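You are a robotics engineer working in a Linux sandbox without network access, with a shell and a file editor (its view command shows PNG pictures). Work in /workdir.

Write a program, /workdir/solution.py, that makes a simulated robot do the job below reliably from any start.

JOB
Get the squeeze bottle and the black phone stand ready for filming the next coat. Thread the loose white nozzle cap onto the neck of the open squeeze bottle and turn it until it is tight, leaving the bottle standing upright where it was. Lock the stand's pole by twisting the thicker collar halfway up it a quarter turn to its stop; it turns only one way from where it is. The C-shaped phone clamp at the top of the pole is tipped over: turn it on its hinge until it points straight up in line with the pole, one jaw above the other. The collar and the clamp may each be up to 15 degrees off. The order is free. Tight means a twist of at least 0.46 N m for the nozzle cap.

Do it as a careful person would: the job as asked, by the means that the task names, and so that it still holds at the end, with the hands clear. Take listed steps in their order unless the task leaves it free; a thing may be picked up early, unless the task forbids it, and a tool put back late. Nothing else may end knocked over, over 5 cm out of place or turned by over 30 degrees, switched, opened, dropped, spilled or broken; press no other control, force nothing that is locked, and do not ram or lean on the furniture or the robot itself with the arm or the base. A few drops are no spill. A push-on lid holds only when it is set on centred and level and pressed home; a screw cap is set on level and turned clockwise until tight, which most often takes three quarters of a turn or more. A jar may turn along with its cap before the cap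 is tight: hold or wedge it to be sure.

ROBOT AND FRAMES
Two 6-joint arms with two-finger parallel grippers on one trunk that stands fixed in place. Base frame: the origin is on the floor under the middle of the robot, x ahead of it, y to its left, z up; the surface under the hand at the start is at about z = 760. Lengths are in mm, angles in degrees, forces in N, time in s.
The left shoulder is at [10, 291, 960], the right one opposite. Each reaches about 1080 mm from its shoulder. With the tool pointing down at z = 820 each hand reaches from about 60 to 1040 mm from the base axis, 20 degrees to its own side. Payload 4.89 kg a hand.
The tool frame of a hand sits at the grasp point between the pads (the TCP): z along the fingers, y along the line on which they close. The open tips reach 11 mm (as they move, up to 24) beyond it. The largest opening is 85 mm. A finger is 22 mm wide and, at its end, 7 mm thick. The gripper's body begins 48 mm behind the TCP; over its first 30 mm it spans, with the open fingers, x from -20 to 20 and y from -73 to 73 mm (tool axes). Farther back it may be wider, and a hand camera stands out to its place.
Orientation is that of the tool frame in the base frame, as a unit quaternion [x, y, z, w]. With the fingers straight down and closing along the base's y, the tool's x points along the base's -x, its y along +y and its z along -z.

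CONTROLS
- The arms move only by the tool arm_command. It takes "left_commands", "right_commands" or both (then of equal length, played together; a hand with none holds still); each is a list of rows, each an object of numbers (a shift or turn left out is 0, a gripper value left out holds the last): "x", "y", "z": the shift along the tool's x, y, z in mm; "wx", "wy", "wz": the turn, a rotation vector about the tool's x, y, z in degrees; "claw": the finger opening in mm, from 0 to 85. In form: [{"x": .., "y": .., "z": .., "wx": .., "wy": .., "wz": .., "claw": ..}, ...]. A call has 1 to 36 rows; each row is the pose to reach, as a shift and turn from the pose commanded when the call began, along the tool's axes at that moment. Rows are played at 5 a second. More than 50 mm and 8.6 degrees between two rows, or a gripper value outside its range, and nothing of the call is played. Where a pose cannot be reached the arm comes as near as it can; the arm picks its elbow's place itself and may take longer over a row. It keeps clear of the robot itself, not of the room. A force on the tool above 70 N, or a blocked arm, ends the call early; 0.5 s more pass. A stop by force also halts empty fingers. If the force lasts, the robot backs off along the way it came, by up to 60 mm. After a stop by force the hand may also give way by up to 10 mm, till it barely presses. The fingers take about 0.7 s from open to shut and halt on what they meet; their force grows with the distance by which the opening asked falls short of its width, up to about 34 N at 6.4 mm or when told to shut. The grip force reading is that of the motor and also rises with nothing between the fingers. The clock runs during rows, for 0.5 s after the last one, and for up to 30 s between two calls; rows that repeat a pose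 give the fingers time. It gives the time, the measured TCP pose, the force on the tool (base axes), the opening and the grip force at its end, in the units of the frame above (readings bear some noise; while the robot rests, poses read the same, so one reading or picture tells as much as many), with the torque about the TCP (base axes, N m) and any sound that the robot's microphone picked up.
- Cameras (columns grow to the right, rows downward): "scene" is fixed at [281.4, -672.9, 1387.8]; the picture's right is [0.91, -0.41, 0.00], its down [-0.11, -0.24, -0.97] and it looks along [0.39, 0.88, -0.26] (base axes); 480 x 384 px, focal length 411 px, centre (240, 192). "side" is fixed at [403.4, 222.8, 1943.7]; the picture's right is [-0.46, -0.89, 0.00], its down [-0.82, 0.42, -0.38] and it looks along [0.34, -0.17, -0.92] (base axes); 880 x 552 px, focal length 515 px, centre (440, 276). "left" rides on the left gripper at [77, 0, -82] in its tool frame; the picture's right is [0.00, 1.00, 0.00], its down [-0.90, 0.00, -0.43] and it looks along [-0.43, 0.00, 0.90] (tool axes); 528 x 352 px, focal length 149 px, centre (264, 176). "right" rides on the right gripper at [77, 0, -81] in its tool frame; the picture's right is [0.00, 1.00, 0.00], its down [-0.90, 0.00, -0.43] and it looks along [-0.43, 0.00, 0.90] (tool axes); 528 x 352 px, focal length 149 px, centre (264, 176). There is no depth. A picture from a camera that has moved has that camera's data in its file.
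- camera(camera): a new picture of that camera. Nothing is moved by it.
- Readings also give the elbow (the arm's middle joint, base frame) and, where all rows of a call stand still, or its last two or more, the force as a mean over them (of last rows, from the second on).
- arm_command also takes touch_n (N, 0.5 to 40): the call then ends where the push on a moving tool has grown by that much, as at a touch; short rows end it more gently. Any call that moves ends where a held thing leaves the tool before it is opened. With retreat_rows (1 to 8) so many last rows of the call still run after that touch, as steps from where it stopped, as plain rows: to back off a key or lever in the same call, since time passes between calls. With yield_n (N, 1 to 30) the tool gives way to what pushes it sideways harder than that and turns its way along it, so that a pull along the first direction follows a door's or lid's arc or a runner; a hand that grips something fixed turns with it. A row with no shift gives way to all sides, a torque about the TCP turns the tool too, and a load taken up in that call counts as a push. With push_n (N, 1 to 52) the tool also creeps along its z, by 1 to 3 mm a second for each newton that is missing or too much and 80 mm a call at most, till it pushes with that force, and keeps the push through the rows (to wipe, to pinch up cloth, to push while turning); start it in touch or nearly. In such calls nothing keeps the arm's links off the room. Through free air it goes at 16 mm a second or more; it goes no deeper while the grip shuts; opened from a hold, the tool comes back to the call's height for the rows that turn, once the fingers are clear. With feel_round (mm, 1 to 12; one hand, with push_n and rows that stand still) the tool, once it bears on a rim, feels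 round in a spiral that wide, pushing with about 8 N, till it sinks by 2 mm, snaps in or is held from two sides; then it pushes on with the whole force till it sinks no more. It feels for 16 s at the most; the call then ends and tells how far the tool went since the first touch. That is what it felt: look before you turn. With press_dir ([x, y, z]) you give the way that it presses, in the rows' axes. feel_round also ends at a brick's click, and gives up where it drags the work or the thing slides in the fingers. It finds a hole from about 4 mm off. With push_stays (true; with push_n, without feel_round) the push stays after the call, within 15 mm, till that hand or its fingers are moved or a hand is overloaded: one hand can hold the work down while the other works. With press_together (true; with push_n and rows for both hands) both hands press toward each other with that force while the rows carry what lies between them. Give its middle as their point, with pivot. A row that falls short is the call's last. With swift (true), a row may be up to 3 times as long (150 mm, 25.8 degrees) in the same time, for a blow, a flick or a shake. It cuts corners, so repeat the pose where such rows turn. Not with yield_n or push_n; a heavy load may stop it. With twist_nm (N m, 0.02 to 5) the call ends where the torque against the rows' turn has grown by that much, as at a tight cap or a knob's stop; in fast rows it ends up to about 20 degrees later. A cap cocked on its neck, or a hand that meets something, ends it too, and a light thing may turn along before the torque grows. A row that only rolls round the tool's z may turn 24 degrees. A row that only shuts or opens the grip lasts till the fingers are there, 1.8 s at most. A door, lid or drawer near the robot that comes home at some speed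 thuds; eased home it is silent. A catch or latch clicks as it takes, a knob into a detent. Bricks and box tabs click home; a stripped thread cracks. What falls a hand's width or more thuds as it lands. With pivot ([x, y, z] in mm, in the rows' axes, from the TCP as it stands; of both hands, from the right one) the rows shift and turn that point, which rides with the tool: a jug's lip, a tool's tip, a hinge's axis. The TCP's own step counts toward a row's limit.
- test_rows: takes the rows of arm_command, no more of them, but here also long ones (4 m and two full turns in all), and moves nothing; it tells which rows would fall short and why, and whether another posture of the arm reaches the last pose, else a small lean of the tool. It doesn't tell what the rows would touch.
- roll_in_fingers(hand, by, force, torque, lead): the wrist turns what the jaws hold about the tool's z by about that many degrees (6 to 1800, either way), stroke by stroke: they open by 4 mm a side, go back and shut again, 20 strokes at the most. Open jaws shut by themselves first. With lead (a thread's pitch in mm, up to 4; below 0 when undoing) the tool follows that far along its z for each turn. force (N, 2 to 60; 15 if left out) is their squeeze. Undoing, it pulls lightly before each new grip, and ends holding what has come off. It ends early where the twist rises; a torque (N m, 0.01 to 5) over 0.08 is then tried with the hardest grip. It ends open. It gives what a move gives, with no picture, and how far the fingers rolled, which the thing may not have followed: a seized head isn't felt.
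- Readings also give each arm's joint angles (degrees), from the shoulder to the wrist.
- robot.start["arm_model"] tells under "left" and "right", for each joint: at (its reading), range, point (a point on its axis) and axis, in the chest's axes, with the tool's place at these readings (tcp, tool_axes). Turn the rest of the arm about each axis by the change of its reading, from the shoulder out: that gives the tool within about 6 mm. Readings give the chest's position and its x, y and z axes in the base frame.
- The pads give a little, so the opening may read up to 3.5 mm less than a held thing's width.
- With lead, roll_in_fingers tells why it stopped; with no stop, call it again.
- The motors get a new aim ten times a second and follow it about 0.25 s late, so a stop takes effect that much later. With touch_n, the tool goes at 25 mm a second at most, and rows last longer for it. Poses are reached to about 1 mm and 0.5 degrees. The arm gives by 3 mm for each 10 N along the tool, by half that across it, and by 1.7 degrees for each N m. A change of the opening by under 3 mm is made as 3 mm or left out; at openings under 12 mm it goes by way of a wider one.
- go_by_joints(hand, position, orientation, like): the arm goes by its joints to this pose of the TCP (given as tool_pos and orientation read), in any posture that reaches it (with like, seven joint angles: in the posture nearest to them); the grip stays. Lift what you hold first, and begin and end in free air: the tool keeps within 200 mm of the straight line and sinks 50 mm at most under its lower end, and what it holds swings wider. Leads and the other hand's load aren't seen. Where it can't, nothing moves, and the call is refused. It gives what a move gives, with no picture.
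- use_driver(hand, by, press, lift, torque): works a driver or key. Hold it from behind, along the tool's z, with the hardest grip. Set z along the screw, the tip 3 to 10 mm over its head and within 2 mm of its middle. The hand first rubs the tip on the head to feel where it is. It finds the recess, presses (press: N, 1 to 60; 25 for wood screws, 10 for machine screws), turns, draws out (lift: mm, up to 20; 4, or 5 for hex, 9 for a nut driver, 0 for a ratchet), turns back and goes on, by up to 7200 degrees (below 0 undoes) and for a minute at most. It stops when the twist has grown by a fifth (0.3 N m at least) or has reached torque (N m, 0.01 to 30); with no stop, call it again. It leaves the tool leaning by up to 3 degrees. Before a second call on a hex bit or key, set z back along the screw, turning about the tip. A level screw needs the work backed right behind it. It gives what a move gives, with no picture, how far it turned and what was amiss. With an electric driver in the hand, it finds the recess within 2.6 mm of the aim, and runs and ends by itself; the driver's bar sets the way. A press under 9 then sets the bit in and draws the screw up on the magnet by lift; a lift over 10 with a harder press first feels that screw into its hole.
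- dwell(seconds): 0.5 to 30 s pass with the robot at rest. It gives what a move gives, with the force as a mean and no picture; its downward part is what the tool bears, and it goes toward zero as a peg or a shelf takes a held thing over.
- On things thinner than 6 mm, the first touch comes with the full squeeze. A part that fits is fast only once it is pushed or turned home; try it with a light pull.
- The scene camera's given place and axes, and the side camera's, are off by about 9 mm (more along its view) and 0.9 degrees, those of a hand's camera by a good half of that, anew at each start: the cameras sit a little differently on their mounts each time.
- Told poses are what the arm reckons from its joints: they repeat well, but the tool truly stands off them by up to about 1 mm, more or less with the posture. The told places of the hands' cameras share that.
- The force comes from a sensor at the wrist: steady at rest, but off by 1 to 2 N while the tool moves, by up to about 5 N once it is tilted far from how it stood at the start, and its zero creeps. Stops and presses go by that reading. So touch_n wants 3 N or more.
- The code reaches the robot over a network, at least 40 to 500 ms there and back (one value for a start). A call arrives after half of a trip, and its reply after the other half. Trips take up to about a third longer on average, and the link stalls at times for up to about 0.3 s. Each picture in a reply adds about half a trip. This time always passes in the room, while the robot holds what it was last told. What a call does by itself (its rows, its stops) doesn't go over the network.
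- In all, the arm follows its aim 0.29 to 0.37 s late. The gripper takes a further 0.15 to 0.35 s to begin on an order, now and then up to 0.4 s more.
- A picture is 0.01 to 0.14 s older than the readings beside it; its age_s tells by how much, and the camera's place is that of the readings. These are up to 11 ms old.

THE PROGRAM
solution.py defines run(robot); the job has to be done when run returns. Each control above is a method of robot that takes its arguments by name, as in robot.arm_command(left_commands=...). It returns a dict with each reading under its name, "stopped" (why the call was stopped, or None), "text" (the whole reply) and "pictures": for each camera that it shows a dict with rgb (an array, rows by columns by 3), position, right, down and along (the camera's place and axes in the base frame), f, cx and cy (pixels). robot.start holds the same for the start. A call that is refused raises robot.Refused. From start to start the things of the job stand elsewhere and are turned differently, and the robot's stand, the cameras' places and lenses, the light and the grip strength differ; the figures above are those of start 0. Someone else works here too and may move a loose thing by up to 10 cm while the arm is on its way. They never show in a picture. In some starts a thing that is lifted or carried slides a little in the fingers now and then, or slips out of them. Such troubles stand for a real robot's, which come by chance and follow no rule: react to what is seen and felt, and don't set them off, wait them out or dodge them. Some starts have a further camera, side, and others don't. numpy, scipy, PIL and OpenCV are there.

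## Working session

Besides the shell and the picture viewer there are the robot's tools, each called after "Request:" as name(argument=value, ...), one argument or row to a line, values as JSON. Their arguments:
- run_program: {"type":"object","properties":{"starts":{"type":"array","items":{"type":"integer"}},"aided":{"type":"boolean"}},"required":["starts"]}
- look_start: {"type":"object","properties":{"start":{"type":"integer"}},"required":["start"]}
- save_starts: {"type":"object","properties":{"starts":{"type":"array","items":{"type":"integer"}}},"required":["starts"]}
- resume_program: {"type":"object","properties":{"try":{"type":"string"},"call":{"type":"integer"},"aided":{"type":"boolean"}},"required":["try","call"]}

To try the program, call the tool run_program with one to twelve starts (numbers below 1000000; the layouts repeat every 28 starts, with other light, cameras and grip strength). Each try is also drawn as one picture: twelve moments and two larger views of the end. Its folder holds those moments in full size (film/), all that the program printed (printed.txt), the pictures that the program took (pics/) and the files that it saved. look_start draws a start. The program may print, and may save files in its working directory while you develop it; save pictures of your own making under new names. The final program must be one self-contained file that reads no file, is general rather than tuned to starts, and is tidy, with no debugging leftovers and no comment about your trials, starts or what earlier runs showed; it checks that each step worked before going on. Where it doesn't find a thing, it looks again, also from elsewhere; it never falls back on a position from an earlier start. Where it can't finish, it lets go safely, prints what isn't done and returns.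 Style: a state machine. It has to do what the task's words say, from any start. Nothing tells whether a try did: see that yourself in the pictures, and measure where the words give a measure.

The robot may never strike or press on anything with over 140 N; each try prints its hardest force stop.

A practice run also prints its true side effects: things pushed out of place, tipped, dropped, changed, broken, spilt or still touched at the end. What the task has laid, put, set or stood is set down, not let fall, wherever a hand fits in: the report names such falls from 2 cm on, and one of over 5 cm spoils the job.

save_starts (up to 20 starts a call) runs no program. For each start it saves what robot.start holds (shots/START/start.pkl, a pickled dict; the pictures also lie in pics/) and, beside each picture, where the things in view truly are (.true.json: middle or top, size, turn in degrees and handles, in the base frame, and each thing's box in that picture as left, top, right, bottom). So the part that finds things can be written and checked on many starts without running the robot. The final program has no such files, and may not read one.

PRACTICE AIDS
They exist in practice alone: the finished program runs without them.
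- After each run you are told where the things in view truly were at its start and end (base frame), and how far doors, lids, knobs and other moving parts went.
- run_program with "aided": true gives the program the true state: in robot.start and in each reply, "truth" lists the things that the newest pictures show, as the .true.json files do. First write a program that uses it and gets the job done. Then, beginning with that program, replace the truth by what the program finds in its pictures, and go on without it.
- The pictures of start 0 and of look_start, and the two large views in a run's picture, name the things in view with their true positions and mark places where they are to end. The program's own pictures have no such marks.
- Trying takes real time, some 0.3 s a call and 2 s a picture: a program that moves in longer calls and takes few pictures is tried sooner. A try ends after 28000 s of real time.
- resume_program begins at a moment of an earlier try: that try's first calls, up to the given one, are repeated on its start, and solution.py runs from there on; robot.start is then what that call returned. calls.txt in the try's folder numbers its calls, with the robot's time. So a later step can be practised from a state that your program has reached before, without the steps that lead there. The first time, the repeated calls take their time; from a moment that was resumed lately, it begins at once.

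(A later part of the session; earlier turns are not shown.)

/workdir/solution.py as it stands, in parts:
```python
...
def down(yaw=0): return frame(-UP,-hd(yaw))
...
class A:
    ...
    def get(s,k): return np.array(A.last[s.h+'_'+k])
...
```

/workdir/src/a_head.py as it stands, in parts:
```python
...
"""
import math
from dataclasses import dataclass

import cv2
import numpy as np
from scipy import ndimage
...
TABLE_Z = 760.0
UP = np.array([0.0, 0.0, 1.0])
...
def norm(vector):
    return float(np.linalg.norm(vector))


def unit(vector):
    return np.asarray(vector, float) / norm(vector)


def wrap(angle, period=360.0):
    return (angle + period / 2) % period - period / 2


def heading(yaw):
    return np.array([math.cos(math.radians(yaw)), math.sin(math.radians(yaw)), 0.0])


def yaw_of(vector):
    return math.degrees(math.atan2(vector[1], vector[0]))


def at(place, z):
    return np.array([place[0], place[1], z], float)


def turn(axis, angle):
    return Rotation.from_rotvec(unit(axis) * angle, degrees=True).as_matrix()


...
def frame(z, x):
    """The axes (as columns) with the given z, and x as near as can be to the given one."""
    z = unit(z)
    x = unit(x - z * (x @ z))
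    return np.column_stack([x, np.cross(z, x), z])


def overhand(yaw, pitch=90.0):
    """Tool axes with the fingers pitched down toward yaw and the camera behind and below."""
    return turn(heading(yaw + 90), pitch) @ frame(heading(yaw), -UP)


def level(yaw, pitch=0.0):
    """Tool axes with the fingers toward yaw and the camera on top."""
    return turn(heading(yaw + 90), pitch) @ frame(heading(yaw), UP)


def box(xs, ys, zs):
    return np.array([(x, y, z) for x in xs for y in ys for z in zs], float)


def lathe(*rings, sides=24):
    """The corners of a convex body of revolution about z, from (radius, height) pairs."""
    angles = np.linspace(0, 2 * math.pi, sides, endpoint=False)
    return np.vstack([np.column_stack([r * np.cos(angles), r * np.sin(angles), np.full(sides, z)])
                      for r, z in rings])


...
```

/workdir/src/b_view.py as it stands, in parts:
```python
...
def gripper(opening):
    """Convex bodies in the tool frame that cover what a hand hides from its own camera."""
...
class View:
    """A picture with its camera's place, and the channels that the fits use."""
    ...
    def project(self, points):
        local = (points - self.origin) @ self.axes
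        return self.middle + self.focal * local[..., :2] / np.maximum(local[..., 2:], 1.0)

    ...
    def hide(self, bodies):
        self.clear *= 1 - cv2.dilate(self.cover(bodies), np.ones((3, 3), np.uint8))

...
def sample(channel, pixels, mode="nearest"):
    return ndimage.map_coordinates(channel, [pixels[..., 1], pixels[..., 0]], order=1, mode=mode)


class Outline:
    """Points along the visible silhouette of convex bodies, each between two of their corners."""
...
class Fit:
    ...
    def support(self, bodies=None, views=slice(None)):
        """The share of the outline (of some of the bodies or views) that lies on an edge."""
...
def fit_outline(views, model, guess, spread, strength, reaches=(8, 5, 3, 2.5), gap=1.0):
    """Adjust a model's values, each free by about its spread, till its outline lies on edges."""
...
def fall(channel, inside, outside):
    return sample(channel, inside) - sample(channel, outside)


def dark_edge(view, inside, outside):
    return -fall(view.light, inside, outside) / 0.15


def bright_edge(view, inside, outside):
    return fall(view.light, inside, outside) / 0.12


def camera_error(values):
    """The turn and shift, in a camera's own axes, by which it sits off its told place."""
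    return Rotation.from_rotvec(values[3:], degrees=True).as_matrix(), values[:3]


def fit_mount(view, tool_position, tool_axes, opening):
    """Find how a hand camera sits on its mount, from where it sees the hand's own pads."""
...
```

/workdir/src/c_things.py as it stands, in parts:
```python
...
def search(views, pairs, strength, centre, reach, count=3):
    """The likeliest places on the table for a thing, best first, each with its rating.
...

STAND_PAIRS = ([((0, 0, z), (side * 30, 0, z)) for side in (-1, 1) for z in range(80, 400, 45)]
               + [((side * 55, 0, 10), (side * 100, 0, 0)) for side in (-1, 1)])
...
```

```bash
cd /workdir && python - <<'E'
s=open('src/a_head.py').read()
s=s.replace("import math\nfrom dataclasses import dataclass\n","import math\nfrom collections import Counter\nfrom dataclasses import dataclass\nfrom enum import Enum, auto\n")
open('src/a_head.py','w').write(s)
s=open('src/b_view.py').read()
a=s.index("def bright_edge");b=s.index("def camera_error")
s=s[:a]+s[b:]
open('src/b_view.py','w').write(s)
s=open('src/c_things.py').read()
s=s[:s.index("STAND_PAIRS")]
s+='''def best_fit(fits, least):
    """The fit that the pictures bear out best, if the newest one does so well enough."""
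    return max((fit for fit in fits if fit.support(views=slice(1)) >= least), key=Fit.support, default=None)


# The cap: a skirt with a cone, the nozzle, and a small stopper that sticks out on a tether.
CAP_WIDTH = 43.0
CAP_PAIRS = [(11 * heading(a) + 14 * UP, 35 * heading(a) + (8 + 14 * heading(a)[1]) * UP)
             for a in range(0, 360, 36)]
CAP_BODIES = [lathe((21.2, 0), (21.2, 14), (5, 26)), lathe((4.5, 25), (2.3, 55), sides=8),
              np.vstack([box((22,), (-4, 4), (36, 42)), box((32,), (-4, 4), (42, 48))])]


def white_edge(view, inside, outside):
    tint = np.hypot(sample(view.red, inside), sample(view.yellow, inside))
    white = np.clip((sample(view.light, inside) - 0.15) / 0.2, 0, 1) * np.clip((0.14 - tint) / 0.05, 0, 1)
    return white * fall(view.light, inside, outside) / 0.2


def shaded_edge(view, inside, outside):
    """The edge of a white thing against a ground that may be darker or lighter."""
    pale = np.clip((sample(view.light, inside) - 0.15) / 0.15, 0, 1)
    return pale * abs(fall(view.light, inside, outside)) / 0.08


def find_cap(views, hints, centre, reach):
    """The cap's foot on the table and the heading of its tether, or None."""
    def model(values):
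        return [at(values, TABLE_Z) + body for body in CAP_BODIES[:2]]

    fit = best_fit([fit_outline(views, model, place[:2], (15, 15), white_edge)
                    for place, _ in search(views + hints, CAP_PAIRS, white_edge, centre, reach)], 0.7)
    if fit is None:
        return None
    foot = at(fit.values, TABLE_Z)
    yaws = np.arange(0, 360, 3)
    ring = sample(views[0].light, views[0].project(foot + 42 * UP + 28 * np.array([heading(a) for a in yaws])))
    standing_out = ndimage.gaussian_filter1d(ring, 2, mode="wrap") - ndimage.median_filter(ring, 21, mode="wrap")
    return foot, float(yaws[abs(standing_out).argmax()])


@dataclass
class Hold:
    """How the cap sits in the fingers: its foot in the tool frame, and its tilt about the tool's y."""
    foot: np.ndarray
    tilt: float = 0.0


def find_hold(view, tool_position, tool_axes, hold, tether):
    def model(values):
        axes = turn((0, 1, 0), 180 + values[3]) @ turn(UP, values[4])
        return [tool_position + (values[:3] + body @ axes.T) @ tool_axes.T for body in CAP_BODIES]

    fit = best_fit([fit_outline([view], model, [*(hold.foot + (shift, 0, 0)), hold.tilt + tilt, tether],
                                (4, 1, 3, 5, 10), shaded_edge, reaches=(6, 4, 2.5, 2.5))
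                    for shift, tilt in ((0, 0), (-5, 0), (5, 0), (0, -10), (0, 10))], 0.6)
    return fit and Hold(fit.values[:3] * (1, 0, 1), fit.values[3])


# The bottle is clear; what shows is the column of cream-coloured liquid in it.
BOTTLE_WIDTH = 61.0
NECK_Z = TABLE_Z + 163
BOTTLE_PAIRS = ([((side * 14, 0, z), (side * 42, 0, z)) for side in (-1, 1) for z in range(10, 115, 25)]
                + [((0, -25, 12), (0, -50, 0)), ((0, 5, 110), (0, 38, 126))] * 2)


def cream_edge(view, inside, outside):
    yellow = sample(view.yellow, inside)
    creamy = (np.clip((sample(view.light, inside) - 0.1) / 0.15, 0, 1)
              * np.clip((0.07 - abs(sample(view.red, inside) - 0.01)) / 0.025, 0, 1)
              * np.clip(np.minimum((yellow + 0.005) / 0.02, (0.19 - yellow) / 0.05), 0, 1))
    step = (yellow - sample(view.yellow, outside)) / 0.02
    return creamy * np.sign(step) * np.minimum(abs(step), np.sqrt(abs(step)))


def bottle_bodies(values):
    x, y, filled = values
    return [(x, y, TABLE_Z) + lathe((26, 3), (29, 7), (29, filled), sides=32)]


def find_bottle(views, hints, centre, reach):
    """The foot of the upright bottle, or None."""
    fit = best_fit([fit_outline(views, bottle_bodies, (*place[:2], 112), (15, 15, 4), cream_edge, gap=2)
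                    for place, _ in search(views + hints, BOTTLE_PAIRS, cream_edge, centre, reach)], 0.5)
    return fit and at(fit.values, TABLE_Z)


# The stand: base, pole, collar, pole, neck and hinge from the collar's middle; the clamp from the hinge.
COLLAR_Z = TABLE_Z + 211
COLLAR_WIDTH = 34.5
CLAMP_WIDTH = 38.0
HINGE = 215 * UP
STAND_PAIRS = ([((0, 0, z), (side * 30, 0, z)) for side in (-1, 1) for z in range(80, 400, 45)]
               + [((side * 55, 0, 10), (side * 100, 0, 0)) for side in (-1, 1)])
POLE_BODIES = [lathe((80, -210), (80, -201), (20, -190), sides=32), lathe((13.9, -195), (13.9, -37)),
               lathe((16.8, -37), (16.8, 37)), lathe((13, 37), (13, 191.5)),
               lathe((7.5, 191), (7.5, 210), sides=8),
               HINGE + lathe((9, -14), (12, -4), (12, 7), sides=12)[:, [0, 2, 1]]]
CLAMP_BODIES = [box((-16.2, 16.2), (8, 14), (-6, 75.5)), box((-16.2, 16.2), (8, 34), (-6, 1)),
                box((-16.2, 16.2), (7, 33), (65, 75.5))]


class Stand:
    """The stand's place, its pole's lean, the heading that its clamp tips toward, and by how much."""

    def __init__(self, values):
        self.values = np.array(values, float)
        x, y, lean_x, lean_y, self.yaw, self.tip = values
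        self.axes = Rotation.from_rotvec([-lean_y, lean_x, 0], degrees=True).as_matrix() @ turn(UP, self.yaw)
        self.clamp_axes = self.axes @ turn((0, 1, 0), self.tip)
        self.collar = np.array([x, y, COLLAR_Z])
        self.hinge = self.collar + self.axes @ HINGE

    def bodies(self):
        return ([self.collar + body @ self.axes.T for body in POLE_BODIES]
                + [self.hinge + body @ self.clamp_axes.T for body in CLAMP_BODIES])


def find_pole(views, hints, centre, reach):
    """The stand as far as its base and pole tell, or None."""
    fit = best_fit([fit_outline(views, lambda values: Stand([*values, 0, 0]).bodies()[:4],
                                (*place[:2], 0, 0), (15, 15, 0.7, 0.7), dark_edge)
                    for place, _ in search(views + hints, STAND_PAIRS, dark_edge, centre, reach)], 0.55)
    return fit and Stand([*fit.values, 0, 0])


def find_clamp(views, pole):
    """The whole stand, with its clamp's heading and tip, or None."""
    clamp = len(POLE_BODIES) + np.arange(len(CLAMP_BODIES))

    def contrast(values):
        scores = []
        for view in views:
            line = Outline(view, Stand(values).bodies())
            across = dark_edge(view, line.pixels - 2.5 * line.normals, line.pixels + 2.5 * line.normals)
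            scores.extend(np.clip(across[np.isin(line.body, clamp)], 0, 1))
        return sum(scores) / max(len(scores), 8)

    guesses = [(*pole.values[:4], yaw, tip) for yaw in range(-180, 180, 20) for tip in range(-100, 101, 25)]
    fits = [fit_outline(views, lambda values: Stand(values).bodies(), guess, (3, 3, 0.5, 0.5, 20, 20), dark_edge)
            for guess in sorted(guesses, key=contrast)[-4:]]
    fit = max(fits, key=lambda each: each.support(clamp))
    return Stand(fit.values) if fit.support(clamp) >= 0.65 else None


'''
open('src/c_things.py','w').write(s)
E
cat > src/d_hand.py <<'E'
# ---------------------------------------------------------------------------------------------
# The hands
# ---------------------------------------------------------------------------------------------

class Stuck(Exception):
    """A part of the job cannot be finished."""


class Hand:
    """One arm with its gripper and camera.  Both hands share one dict of the latest readings."""

    def __init__(self, robot, side, readings):
        self.robot, self.side, self.readings = robot, side, readings
        self.mount = np.zeros(6)
        self.braced = False  # While it grips a standing thing, the hand is sprung off its aim.
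        self.place, self.axes = self.pose()

    def read(self, name):
        return np.array(self.readings[f"{self.side}_{name}"], float)

    def pose(self):
        return self.read("tool_pos"), Rotation.from_quat(self.read("orientation")).as_matrix()

    def opening(self):
        return float(self.read("gripper_width"))

    def holds(self, width):
        return width - 5 < self.opening() < width + 3 and self.read("grip_force") > 8

    def play(self, poses, claw=None, **options):
        """Go through poses in the base frame; True unless the call was stopped on the way."""
        for first in range(0, len(poses), 36):
            batch, rows = poses[first:first + 36], []
            for place, axes in batch:
                twist = Rotation.from_matrix(self.axes.T @ axes).as_rotvec(degrees=True)
                row = dict(zip(("x", "y", "z", "wx", "wy", "wz"), [*(place - self.place) @ self.axes, *twist]))
                if claw is not None:
                    row["claw"] = claw
                rows.append({name: round(float(value), 3) for name, value in row.items()})
            self.readings.update(self.robot.arm_command(**{f"{self.side}_commands": rows}, **options))
            stopped = self.readings["stopped"]
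            keeps_aim = self.braced and not stopped and "push_n" not in options
            self.place, self.axes = batch[-1] if keeps_aim else self.pose()
            if stopped:
                return False
        return True

    def try_move(self, place, axes=None, step=35.0, **options):
        """Move in a straight line, easing in and out; True if the hand got there."""
        axes = self.axes if axes is None else axes
        shift = np.asarray(place, float) - self.place
        twist = Rotation.from_matrix(self.axes.T @ axes).as_rotvec()
        count = max(1, math.ceil(1.25 * max(norm(shift) / step, math.degrees(norm(twist)) / 8)))
        shares = [(t + t * t * (3 - 2 * t)) / 2 for t in np.arange(1, count + 1) / count] + [1.0]
        poses = [(self.place + s * shift, self.axes @ Rotation.from_rotvec(s * twist).as_matrix()) for s in shares]
        return self.play(poses, **options) and norm(self.pose()[0] - place) < 8

    def move(self, place, axes=None, **options):
        if not self.try_move(place, axes, **options):
            raise Stuck(f"the {self.side} hand could not reach {np.round(place)}")

    def back_off(self, distance, **options):
        self.move(self.place - distance * self.axes[:, 2], step=20, **options)

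    def swing(self, point, axis, angle, step, rest=0, **options):
        """Turn about a line; gives how far the hand truly turned, and whether it was stopped."""
        count = math.ceil(abs(angle) / step)
        before = self.pose()[1]
        turns = [turn(axis, angle * min(k / count, 1)) for k in range(1, count + rest + 1)]
        through = self.play([(point + t @ (self.place - point), t @ self.axes) for t in turns], **options)
        turned = Rotation.from_matrix(self.pose()[1] @ before.T).as_rotvec(degrees=True) @ unit(axis)
        return angle / 2 + wrap(turned - angle / 2), not through

    def grip(self, width):
        """Shut the fingers; True if they met something of that width."""
        self.braced = True
        self.play([(self.place, self.axes)], claw=0)
        return self.holds(width)

    def open(self, opening):
        self.play([(self.place, self.axes)], claw=opening)
        self.braced = False

    def flip_wrist(self, place, yaw):
        """Take the posture in which the hand is level with its camera on top."""
        self.readings.update(self.robot.go_by_joints(
            hand=self.side, position=[float(value) for value in place], like=[0, 0, 0, 110, 20, -55, 0],
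            orientation=Rotation.from_matrix(level(yaw)).as_quat().tolist()))
        self.place, self.axes = self.pose()
        if self.readings["stopped"]:
            raise Stuck(f"the {self.side} arm was stopped while it changed posture")

    def picture(self):
        return self.robot.camera(camera=self.side)["pictures"][self.side]

    def look(self, picture=None):
        view = View(picture or self.picture())
        twist, shift = camera_error(self.mount)
        view.origin, view.axes = view.origin + view.axes @ shift, view.axes @ twist
        place, axes = self.pose()
        view.hide([place + body @ axes.T for body in gripper(self.opening())])
        return view

    def calibrate(self, place, yaws):
        """Hold the pads up against the pale wall and fit the camera's mount; gives the view."""
        fits = []
        for yaw in yaws:
            self.move(place, overhand(yaw, 45))
            picture = self.picture()
            fits.append(fit_mount(View(picture), *self.pose(), self.opening()))
            if fits[-1].support() > 0.8:
                break
        self.mount = max(fits, key=Fit.support).values
        return self.look(picture)


E
cat > src/e_job.py <<'E'
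# ---------------------------------------------------------------------------------------------
# The state machine
# ---------------------------------------------------------------------------------------------

WORK_CENTRE, WORK_REACH = (700, 80), (380, 400)


class State(Enum):
    FIND_CAP = auto()
    PICK_CAP = auto()
    LIFT_CAP = auto()
    FIND_BOTTLE = auto()
    HOLD_BOTTLE = auto()
    SEAT_CAP = auto()
    SCREW_CAP = auto()
    REGRIP_CAP = auto()
    TIGHTEN_CAP = auto()
    RELEASE_BOTTLE = auto()
    FACE_STAND = auto()
    FIND_STAND = auto()
    VIEW_STAND = auto()
    HOLD_COLLAR = auto()
    HOLD_CLAMP = auto()
    RAISE_CLAMP = auto()
    LOCK_COLLAR = auto()
    RELEASE_STAND = auto()
    DONE = auto()


class Part:
    """One part of the job.  Each state is the method of that name, which gives the next state."""
    first = State.DONE
    most_visits = 7

    def __init__(self, robot, left, right, overview):
        self.robot, self.left, self.right, self.overview = robot, left, right, overview
        self.visits = Counter()
        self.state = self.first

    def run(self):
        try:
            while self.state is not State.DONE:
                self.visits[self.state] += 1
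                if self.visits[self.state] > self.most_visits:
                    raise Stuck("too many attempts")
                self.state = getattr(self, self.state.name.lower())()
        except (Stuck, self.robot.Refused) as trouble:
            print(f"Not done: {self.left_to_do()} ({self.state.name}: {trouble}).")
            self.let_go()

    def look_for(self, name, find, hand, lookouts):
        """Look from one place after another till the thing is found; a new search begins elsewhere."""
        first = (self.visits[self.state] - 1) % len(lookouts)
        views = []
        for place, axes in lookouts[first:] + lookouts[:first]:
            hand.move(place, axes)
            views.insert(0, hand.look())
            for hints in (views[1:] + self.overview, views[1:]):
                found = find(views[:1], hints, WORK_CENTRE, WORK_REACH)
                if found is not None:
                    return found
        raise Stuck(f"the {name} was not found")


class Capping(Part):
    """The left hand screws the cap on from above while the right hand holds the bottle."""
    first = State.FIND_CAP
    CAP_LOOKOUTS = [((x, y, 1020), overhand(yaw)) for x, y, yaw in
                    ((490, 40, 0), (480, 220, 30), (600, 120, 0), (400, -20, 60))]
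    BOTTLE_LOOKOUTS = [((x, y, 1020), level(yaw, 10)) for x, y, yaw in
                       ((450, -20, 35), (430, 120, 15), (560, -100, 55))]
    CARRY_Z = 1010.0
    GRIP_DEPTH = 24.5  # From the grasp point down to the cap's foot.
    BOTTLE_YAW, BOTTLE_GRIP_Z = 30.0, 850.0
    STROKE_START, STROKE_END = 90.0, -90.0  # The camera swings round on the robot's side.
    TIGHT, TIGHT_ENOUGH = 0.7, 0.52

    def __init__(self, *shared):
        super().__init__(*shared)
        self.cap = self.tether = self.hold = self.bottle = None
        self.on_neck = False
        self.turned = self.seat_z = self.free_twist = 0.0

    def left_to_do(self):
        return "the nozzle cap is not known to be tight on the bottle"

    def let_go(self):
        if self.left.holds(CAP_WIDTH) and not self.on_neck:
            self.left.move(at(self.left.place, self.CARRY_Z))
            self.clear_right()
            self.left.move(*self.pose_for_cap(at(self.cap, self.CARRY_Z), self.left_yaw()))
            self.left.move(*self.pose_for_cap(at(self.cap, TABLE_Z + 30), self.left_yaw()))
            self.left.try_move(self.left.place - 34 * UP, step=3, touch_n=4)
        self.clear_left()
        self.clear_right()

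    def clear_left(self):
        self.left.open(56)
        self.left.move(at(self.left.place, max(self.left.place[2], self.CARRY_Z + 20)), step=20)

    def clear_right(self):
        if self.right.place[2] < self.BOTTLE_GRIP_Z + 50:
            self.right.open(85)
            self.right.move(self.before_bottle(100, self.BOTTLE_GRIP_Z), step=20)
        self.right.move(at(self.right.place, 1020))
        self.right.move((450, -220, 1100), level(30))

    def left_yaw(self):
        return yaw_of(self.left.axes[:, 1] @ turn(UP, 90))

    def cap_foot(self):
        place, axes = self.left.pose()
        return place + axes @ self.hold.foot

    def pose_for_cap(self, foot, yaw):
        """The left hand's pose that has the held cap level, with its foot at the given point."""
        axes = overhand(yaw) @ turn((0, 1, 0), -self.hold.tilt)
        return foot - axes @ self.hold.foot, axes

    def before_bottle(self, distance, z):
        return at(self.bottle, z) - distance * heading(self.BOTTLE_YAW)

    def carry(self, place, axes=None, **options):
        """Move the cap; False if it is no longer in the fingers."""
        self.left.braced = False
        if self.left.try_move(place, axes, **options):
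            return self.left.holds(CAP_WIDTH)
        if self.left.grip(CAP_WIDTH):
            raise Stuck("the cap could not be carried on")
        return False

    def check_hold(self):
        """See how the cap sits in the fingers now."""
        self.hold = find_hold(self.left.look(), *self.left.pose(), self.hold, self.tether) or self.hold

    def find_cap(self):
        self.clear_right()
        self.left.open(85)
        self.left.move(at(self.left.place, 1020))
        self.cap, _ = self.look_for("nozzle cap", find_cap, self.left, self.CAP_LOOKOUTS)
        return State.PICK_CAP

    def pick_cap(self):
        # With the camera straight above, the tether stands clear of the cap whichever way it points.
        self.left.move(at(self.cap, 890) + 65 * heading(45), overhand(45), claw=85)
        above = self.left.look()
        found = find_cap([above], [], self.cap, 140)
        if found is None:
            return State.FIND_CAP
        expected, (self.cap, tether) = self.cap, found
        if norm(self.cap - expected) > 30:
            return State.PICK_CAP

        yaw = 50 + wrap(tether - 50, 180)
        self.left.move(at(self.cap, 840), overhand(yaw))
        found = find_cap([self.left.look()], [], self.cap, 140)
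        if found is None:
            return State.FIND_CAP
        expected, self.cap = self.cap, found[0]
        if norm(self.cap - expected) > 8:
            return State.PICK_CAP

        self.hold, self.tether = Hold(self.GRIP_DEPTH * UP), tether - yaw
        self.left.open(66)
        if self.left.try_move(*self.pose_for_cap(self.cap, yaw), step=6, touch_n=5) and self.left.grip(CAP_WIDTH):
            return State.LIFT_CAP
        self.left.open(66)
        self.left.back_off(60)
        return State.PICK_CAP

    def lift_cap(self):
        self.check_hold()
        if self.carry(at(self.left.place, self.CARRY_Z), step=25) and self.carry((420, 460, self.CARRY_Z), overhand(self.STROKE_START)):
            self.check_hold()
            return State.FIND_BOTTLE
        return State.FIND_CAP

    def find_bottle(self):
        self.right.move(at(self.right.place, 1020))
        self.bottle = self.look_for("bottle", find_bottle, self.right, self.BOTTLE_LOOKOUTS)
        return State.HOLD_BOTTLE

    def hold_bottle(self):
        views = []
        for distance, z in ((150, 980), (150, self.BOTTLE_GRIP_Z), (85, self.BOTTLE_GRIP_Z)):
            self.right.move(self.before_bottle(distance, z), level(self.BOTTLE_YAW))
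            views.insert(0, self.right.look())
            found = find_bottle(views[:1], [], self.bottle, 140)
            if found is None or norm(found - self.bottle) > (25 if len(views) == 1 else 8):
                self.right.move(self.before_bottle(150, 980))
                if found is None:
                    return State.FIND_BOTTLE
                self.bottle = found
                return State.HOLD_BOTTLE
            closer = find_bottle(views, [], found, 5)
            self.bottle = found if closer is None else closer
        if self.right.try_move(at(self.bottle, self.BOTTLE_GRIP_Z), step=6, touch_n=6) and self.right.grip(BOTTLE_WIDTH):
            place, axes = self.right.pose()
            self.right.look()
            self.bottle = at(self.bottle + axes[:, 1] * ((place - self.bottle) @ axes[:, 1]), TABLE_Z)
            return State.SEAT_CAP
        self.right.open(85)
        self.right.move(self.before_bottle(100, self.BOTTLE_GRIP_Z), step=20)
        return State.HOLD_BOTTLE

    def seat_cap(self):
        if not self.carry(*self.pose_for_cap(at(self.bottle, NECK_Z + 55), self.STROKE_START)):
            return State.FIND_CAP
        self.check_hold()
        if not self.carry(*self.pose_for_cap(at(self.bottle, NECK_Z + 12), self.STROKE_START), step=15):
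            return State.FIND_CAP
        self.check_hold()
        self.right.look()
        if not self.carry(*self.pose_for_cap(at(self.bottle, NECK_Z + 6), self.STROKE_START), step=5):
            return State.FIND_CAP
        self.free_twist = self.left.read("wrist_torque")[2]
        touched = not self.left.try_move(self.left.place - 22 * UP, step=2, touch_n=4)
        if touched and self.cap_foot()[2] > NECK_Z - 5:
            self.left.play([(self.left.place, self.left.axes)] * 3, push_n=6, feel_round=6, press_dir=self.downward())
        if not self.left.holds(CAP_WIDTH):
            return State.FIND_CAP
        if touched and self.cap_foot()[2] <= NECK_Z - 5:
            self.on_neck, self.turned, self.seat_z = True, 0.0, self.cap_foot()[2]
            return State.SCREW_CAP
        return State.SEAT_CAP

    def downward(self):
        return (-UP @ self.left.axes).tolist()

    def screw_cap(self):
        if self.left_yaw() < self.STROKE_END + 25:
            return State.REGRIP_CAP
        self.left.braced = True
        turned, stopped = self.left.swing(self.cap_foot(), -UP, self.left_yaw() - self.STROKE_END, 8,
                                          push_n=5, press_dir=self.downward(), twist_nm=0.2)
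        self.turned += turned
        return State.TIGHTEN_CAP if stopped else State.SCREW_CAP

    def regrip_cap(self):
        """Go back by half a turn above the tether, so that it lies between the fingers again."""
        foot, yaw = self.cap_foot(), self.left_yaw()
        self.hold = Hold(self.GRIP_DEPTH * UP)
        self.left.open(56)
        self.left.move(self.left.place + 55 * UP, step=20)
        self.left.swing(foot, UP, 180, 8)
        self.left.move(*self.pose_for_cap(foot + 50 * UP, yaw + 180))
        self.left.try_move(*self.pose_for_cap(foot, yaw + 180), step=6, touch_n=6)
        if not self.left.grip(CAP_WIDTH):
            raise Stuck("the cap was not there to take again")
        return State.SCREW_CAP

    def tighten_cap(self):
        most = 0.0
        for _ in range(12):
            self.turned += self.left.swing(self.cap_foot(), -UP, 4, 2, rest=2)[0]
            most = max(most, self.left.read("wrist_torque")[2] - self.free_twist)
            if most >= self.TIGHT:
                break
        if most < self.TIGHT_ENOUGH:
            return State.SCREW_CAP
        print(f"The cap is tight: {most:.2f} N m after {self.turned:.0f} degrees, {self.seat_z - self.cap_foot()[2]:.1f} mm down.")
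        return State.RELEASE_BOTTLE

    def release_bottle(self):
        self.let_go()
        return State.DONE


class Rigging(Part):
    """The right hand holds and twists the collar; the left hand holds and raises the clamp."""
    first = State.FACE_STAND
    LOOKOUTS = [((x, y, 1130), level(yaw)) for x, y, yaw in ((560, -130, 30), (500, 40, 10), (620, -220, 45))]
    COLLAR_YAW, COLLAR_PITCH, COLLAR_STROKE = 55.0, 15.0, 35.0
    CLAMP_YAW = -50.0
    UPRIGHT = 7.0

    def __init__(self, *shared):
        super().__init__(*shared)
        self.stand = None
        self.raised = self.locked = False
        self.sense, self.turned = -1, 0.0

    def left_to_do(self):
        return " and ".join(text for text, done in (("the collar is not locked", self.locked),
                                                    ("the clamp is not known to be upright", self.raised)) if not done)

    def let_go(self):
        near = [hand for hand in (self.right, self.left)
                if self.stand and norm((hand.place - self.stand.collar)[:2]) < 80]
        for hand in near:
            hand.open(62)
        for hand in near:
            hand.back_off(90)

    def collar_pose(self, distance=0.0, behind=0.0):
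        axes = level(self.COLLAR_YAW - behind, self.COLLAR_PITCH)
        return self.stand.collar + 12 * UP - distance * axes[:, 2], axes

    def clamp_pose(self, distance):
        """The pads take the edges of the clamp's plate, coming in aslant past its jaws."""
        _, across, along = self.stand.clamp_axes.T
        side = math.copysign(1, self.stand.tip)
        slant = side * wrap(yaw_of(side * self.stand.axes[:, 0]) - self.CLAMP_YAW)
        slant = math.radians(math.copysign(np.clip(abs(slant), 50, 130), slant))
        axes = frame(along * math.cos(slant) - across * math.sin(slant), along)
        return self.stand.hinge + 30 * along + 11 * across - distance * axes[:, 2], axes

    def face_stand(self):
        self.left.move((450, 380, 1200), overhand(0), claw=85)
        self.left.flip_wrist((520, 340, 1180), -30)
        return State.FIND_STAND

    def find_stand(self):
        self.stand = self.look_for("stand", find_pole, self.right, self.LOOKOUTS)
        return State.VIEW_STAND

    def view_stand(self):
        self.right.move(self.stand.collar - 200 * heading(50) + 150 * UP, level(50), claw=85)
        self.left.move(self.stand.collar - 220 * heading(-45) + 170 * UP, level(-45), claw=85)
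        views = [self.right.look(), self.left.look()]
        pole = find_pole(views, [], self.stand.collar, 140)
        stand = pole and find_clamp(views, pole)
        if stand is None:
            return State.FIND_STAND
        expected, self.stand = self.stand, stand
        if norm(stand.collar - expected.collar) > 40:
            return State.VIEW_STAND
        self.raised = abs(stand.tip) < self.UPRIGHT
        if self.raised and self.locked:
            print(f"The collar is at its stop after {self.turned:.0f} degrees, and the clamp is {abs(stand.tip):.0f} degrees off the pole.")
            return State.DONE
        return State.HOLD_COLLAR

    def hold_collar(self):
        self.right.move(*self.collar_pose(150))
        for distance in (150, 75):
            self.right.move(*self.collar_pose(distance))
            pole = find_pole([self.right.look()], [], self.stand.collar, 140)
            if pole is None or norm(pole.collar - self.stand.collar) > 10:
                self.right.back_off(170 - distance)
                self.stand = pole or self.stand
                return State.VIEW_STAND
        if self.right.try_move(*self.collar_pose(), step=6, touch_n=6) and self.right.grip(COLLAR_WIDTH):
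            return State.HOLD_CLAMP
        return State.RELEASE_STAND

    def hold_clamp(self):
        self.left.move(*self.clamp_pose(90))
        if self.left.try_move(*self.clamp_pose(3), claw=62, step=6, touch_n=6) and self.left.grip(CLAMP_WIDTH):
            return State.LOCK_COLLAR if self.raised else State.RAISE_CLAMP
        return State.RELEASE_STAND

    def raise_clamp(self):
        axis = -math.copysign(1, self.stand.tip) * self.stand.axes[:, 1]
        self.left.swing(self.stand.hinge, axis, abs(self.stand.tip) + 3, 3, twist_nm=0.6)
        if self.locked or not self.left.holds(CLAMP_WIDTH):
            return State.RELEASE_STAND
        return State.LOCK_COLLAR

    def lock_collar(self):
        turned, stopped = self.right.swing(self.stand.collar, self.sense * self.stand.axes[:, 2], self.COLLAR_STROKE, 2, twist_nm=0.5)
        self.turned += turned
        if stopped and self.turned > 78:
            self.locked = True
            return State.RELEASE_STAND
        if stopped and self.turned < 12 and self.sense < 0:
            self.sense, self.turned = 1, 0.0
        self.right.open(60)
        self.right.move(*self.collar_pose(behind=self.COLLAR_STROKE if self.sense > 0 else 0))
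        return State.LOCK_COLLAR if self.right.grip(COLLAR_WIDTH) else State.RELEASE_STAND

    def release_stand(self):
        self.let_go()
        return State.VIEW_STAND


def run(robot):
    readings = dict(robot.start)
    left, right = Hand(robot, "left", readings), Hand(robot, "right", readings)
    try:
        overview = [View(robot.start["pictures"]["scene"]),
                    left.calibrate((450, 260, 1100), (-20, -5, -35)),
                    right.calibrate((450, -200, 1100), (30, 15, 45))]
        right.flip_wrist((450, -220, 1100), 30)
        for part in (Capping, Rigging):
            part(robot, left, right, overview).run()
    except (Stuck, robot.Refused) as trouble:
        print(f"The rest of the job is not done: {trouble}.")
E
cat > zdev.py <<'E'


import pickle as _pk, builtins as _b, time as _t, traceback as _tb
np.set_printoptions(precision=1,suppress=True,linewidth=250)
def _log(*a):
    with open('log.txt','a') as f: f.write(' '.join(map(str,a)).replace(', ',',').replace('.0,',',').replace('.0]',']')+'\n')
def print(*a): _log('PRINT',*a); _b.print(*a)
class _Proxy:
    def __init__(s,r):
        s.r=r;s.start=r.start;s.Refused=r.Refused;s.last=r.start;s.n=0;s.calls=0;s.T={t['name']:t for t in r.start.get('truth') or []};s.state='CAL'
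        _pk.dump(r.start,open('start.pkl','wb'))
    def camera(s,camera):
        r=s.r.camera(camera=camera);s.n+=1;s.calls+=1
        s.T.update({t['name']:t for t in r.get('truth') or []});T=s.T
        name=f'{s.n:02d}_{camera[0]}_{s.state}'
        _pk.dump(dict(r['pictures'][camera],state={k:v for k,v in s.last.items() if k not in('pictures','truth')},truth=dict(T),mount=_H[camera].mount if camera in _H else None),open(name+'.pkl','wb'))
        _log('PIC',name,[(T[k]['centre'],T[k].get('yaw'),T[k].get('tilt')) for k in('nozzle cap','squeeze bottle') if k in T],[(T[k]['pivot'],T[k]['now']) for k in('stand twist clutch','phone holder') if k in T])
        return r
    def __getattr__(s,n):
        def f(**k):
            l=s.last=getattr(s.r,n)(**k);s.calls+=1
            h=k.get('hand') or ('left' if 'left_commands' in k else 'right');o='left' if h=='right' else 'right'
            extra=[x[:150] for x in l['text'].split('\n') if not x.startswith(('left','right','time','chest'))]
            _log('  ',s.calls,h[0],l['time'],l[h+'_tool_pos'],'F',l[h+'_force'],'T',l[h+'_wrist_torque'],'w',l[h+'_gripper_width'],l[h+'_grip_force'],'q',[round(a) for a in l[h+'_joint angles']],'| o',l[o+'_force'],l[o+'_wrist_torque'][2],l[o+'_gripper_width'],extra or '')
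            return l
        return f
_H={}
def _wrapfind(n):
    g=globals()[n]
    def f(*a,**k):
        t=_t.process_time();r=g(*a,**k)
        _log('FIND',n,getattr(r,'values',r),round(r.support(),2) if isinstance(r,Fit) else '',_S[:],'%.1fs'%(_t.process_time()-t));_S.clear();return r
    globals()[n]=f
_S=[];_bf=best_fit
def best_fit(fits,least):
    _S.extend(round(float(f.support(views=slice(1))),2) for f in fits);return _bf(fits,least)
for _n in [n for n in list(globals()) if n.startswith('find_') or n=='fit_mount']: _wrapfind(_n)
_run=run
def run(robot):
    p=_Proxy(robot);hi=Hand.__init__
    def init(s,r,side,*a): hi(s,r,side,*a);_H[side]=s
    Hand.__init__=init
    def wrapstate(c,n):
        g=getattr(c,n)
        def f(s): p.state=n;_log('STATE',n);return g(s)
        setattr(c,n,f)
    for c in Part.__subclasses__():
        for st in State:
            if hasattr(c,st.name.lower()): wrapstate(c,st.name.lower())
    try: _run(p)
    except Exception: _log(_tb.format_exc());raise
E
cat > build.sh <<'E'
cat src/*.py > solution.py; [ "$1" = dev ] && cat zdev.py >> solution.py; python -m pyflakes solution.py 2>/dev/null; python -c "import solution"; wc -l solution.py
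E
sh build.sh dev
```

```text
1004 solution.py
```

Request:
run_program(
  starts=[2],
  aided=true,
)

```text
start 2: the program ran to its end; ended at 236 s after 107 calls; force stops 0; side effects: none; picture: runs/011_start2/film.png
truly, at the start (base frame, mm): squeeze bottle middle [595.0, 129.0, 842.0], turned -55.0 degrees; stand twist clutch middle [862.0, 53.0, 971.0], turned to 90.0 degrees (shut 0.0, open 90.0); phone holder middle [880.0, 64.0, 1189.0], turned to 80.0 degrees (shut 0.0, open 80.0)
truly, at the end (base frame, mm): squeeze bottle middle [595.0, 130.0, 842.0], turned -55.0 degrees; stand twist clutch middle [861.0, 52.0, 971.0], turned to 0.8 degrees (shut 0.0, open 90.0); phone holder middle [858.0, 64.0, 1210.0], turned to 0.0 degrees (shut 0.0, open 80.0); clear cup lid middle [713.0, 283.0, 933.0], turned -90.0 degrees; stand pole middle [860.0, 52.0, 1015.0], slid to 2.5 (shut 0.0, open 130.0); phone holder jaw middle [858.0, 69.0, 1245.0], slid to -0.0 (shut 0.0, open 28.0); bottle tip cap middle [591.0, 103.0, 944.0], turned to 72.8 degrees (shut 0.0, open 100.0); nozzle cap middle [595.0, 130.0, 935.0], turned 97.0 degrees; crumpled paper scrap middle [726.0, 251.0, 889.0], turned -29.0 degrees; crumpled paper scrap middle [701.0, 249.0, 888.0], turned -118.0 degrees; crumpled paper scrap middle [682.0, 269.0, 891.0], turned -8.0 degrees; crumpled paper scrap middle [742.0, 267.0, 888.0], turned -20.0 degrees; crumpled paper scrap middle [685.0, 290.0, 891.0], turned -54.0 degrees; crumpled paper scrap middle [701.0, 305.0, 892.0], turned 116.0 degrees; crumpled paper scrap middle [725.0, 308.0, 888.0], turned -142.0 degrees; crumpled paper scrap middle [736.0, 256.0, 874.0], turned 176.0 degrees
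truly, parts that move: stand twist clutch turns from 0 (shut) to 90 (open) degrees: 90 at the start, 0.7 to 90 on the way, 0.8 at the end; phone holder turns from 0 (shut) to 80 (open) degrees: 80 at the start, -0 to 80 on the way, 0 at the end; bottle tip cap turns from 0 (shut) to 100 (open) degrees: 72 at the start, 72 to 72.8 on the way, 72.8 at the end; left turner arm turns from 0 (shut) to 360 (open) degrees: 0 at the start, 0 to 0 on the way, 0 at the end; right turner arm turns from 0 (shut) to 360 (open) degrees: -0 at the start, -0 to -0 on the way, -0 at the end; stand pole slides from 0 (shut) to 130 (open) mm: 0.1 at the start, 0 to 3 on the way, 2.5 at the end; phone holder jaw slides from 0 (shut) to 28 (open) mm: -0 at the start, -0 to -0 on the way, -0 at the end; heat gun button slides from 0 (shut) to 2 (open) mm: -0 at the start, -0 to -0 on the way, -0 at the end
The cap is tight: 0.71 N m after 534 degrees, 3.7 mm down.
The collar is at its stop after 91 degrees, and the clamp is 1 degrees off the pole.
```

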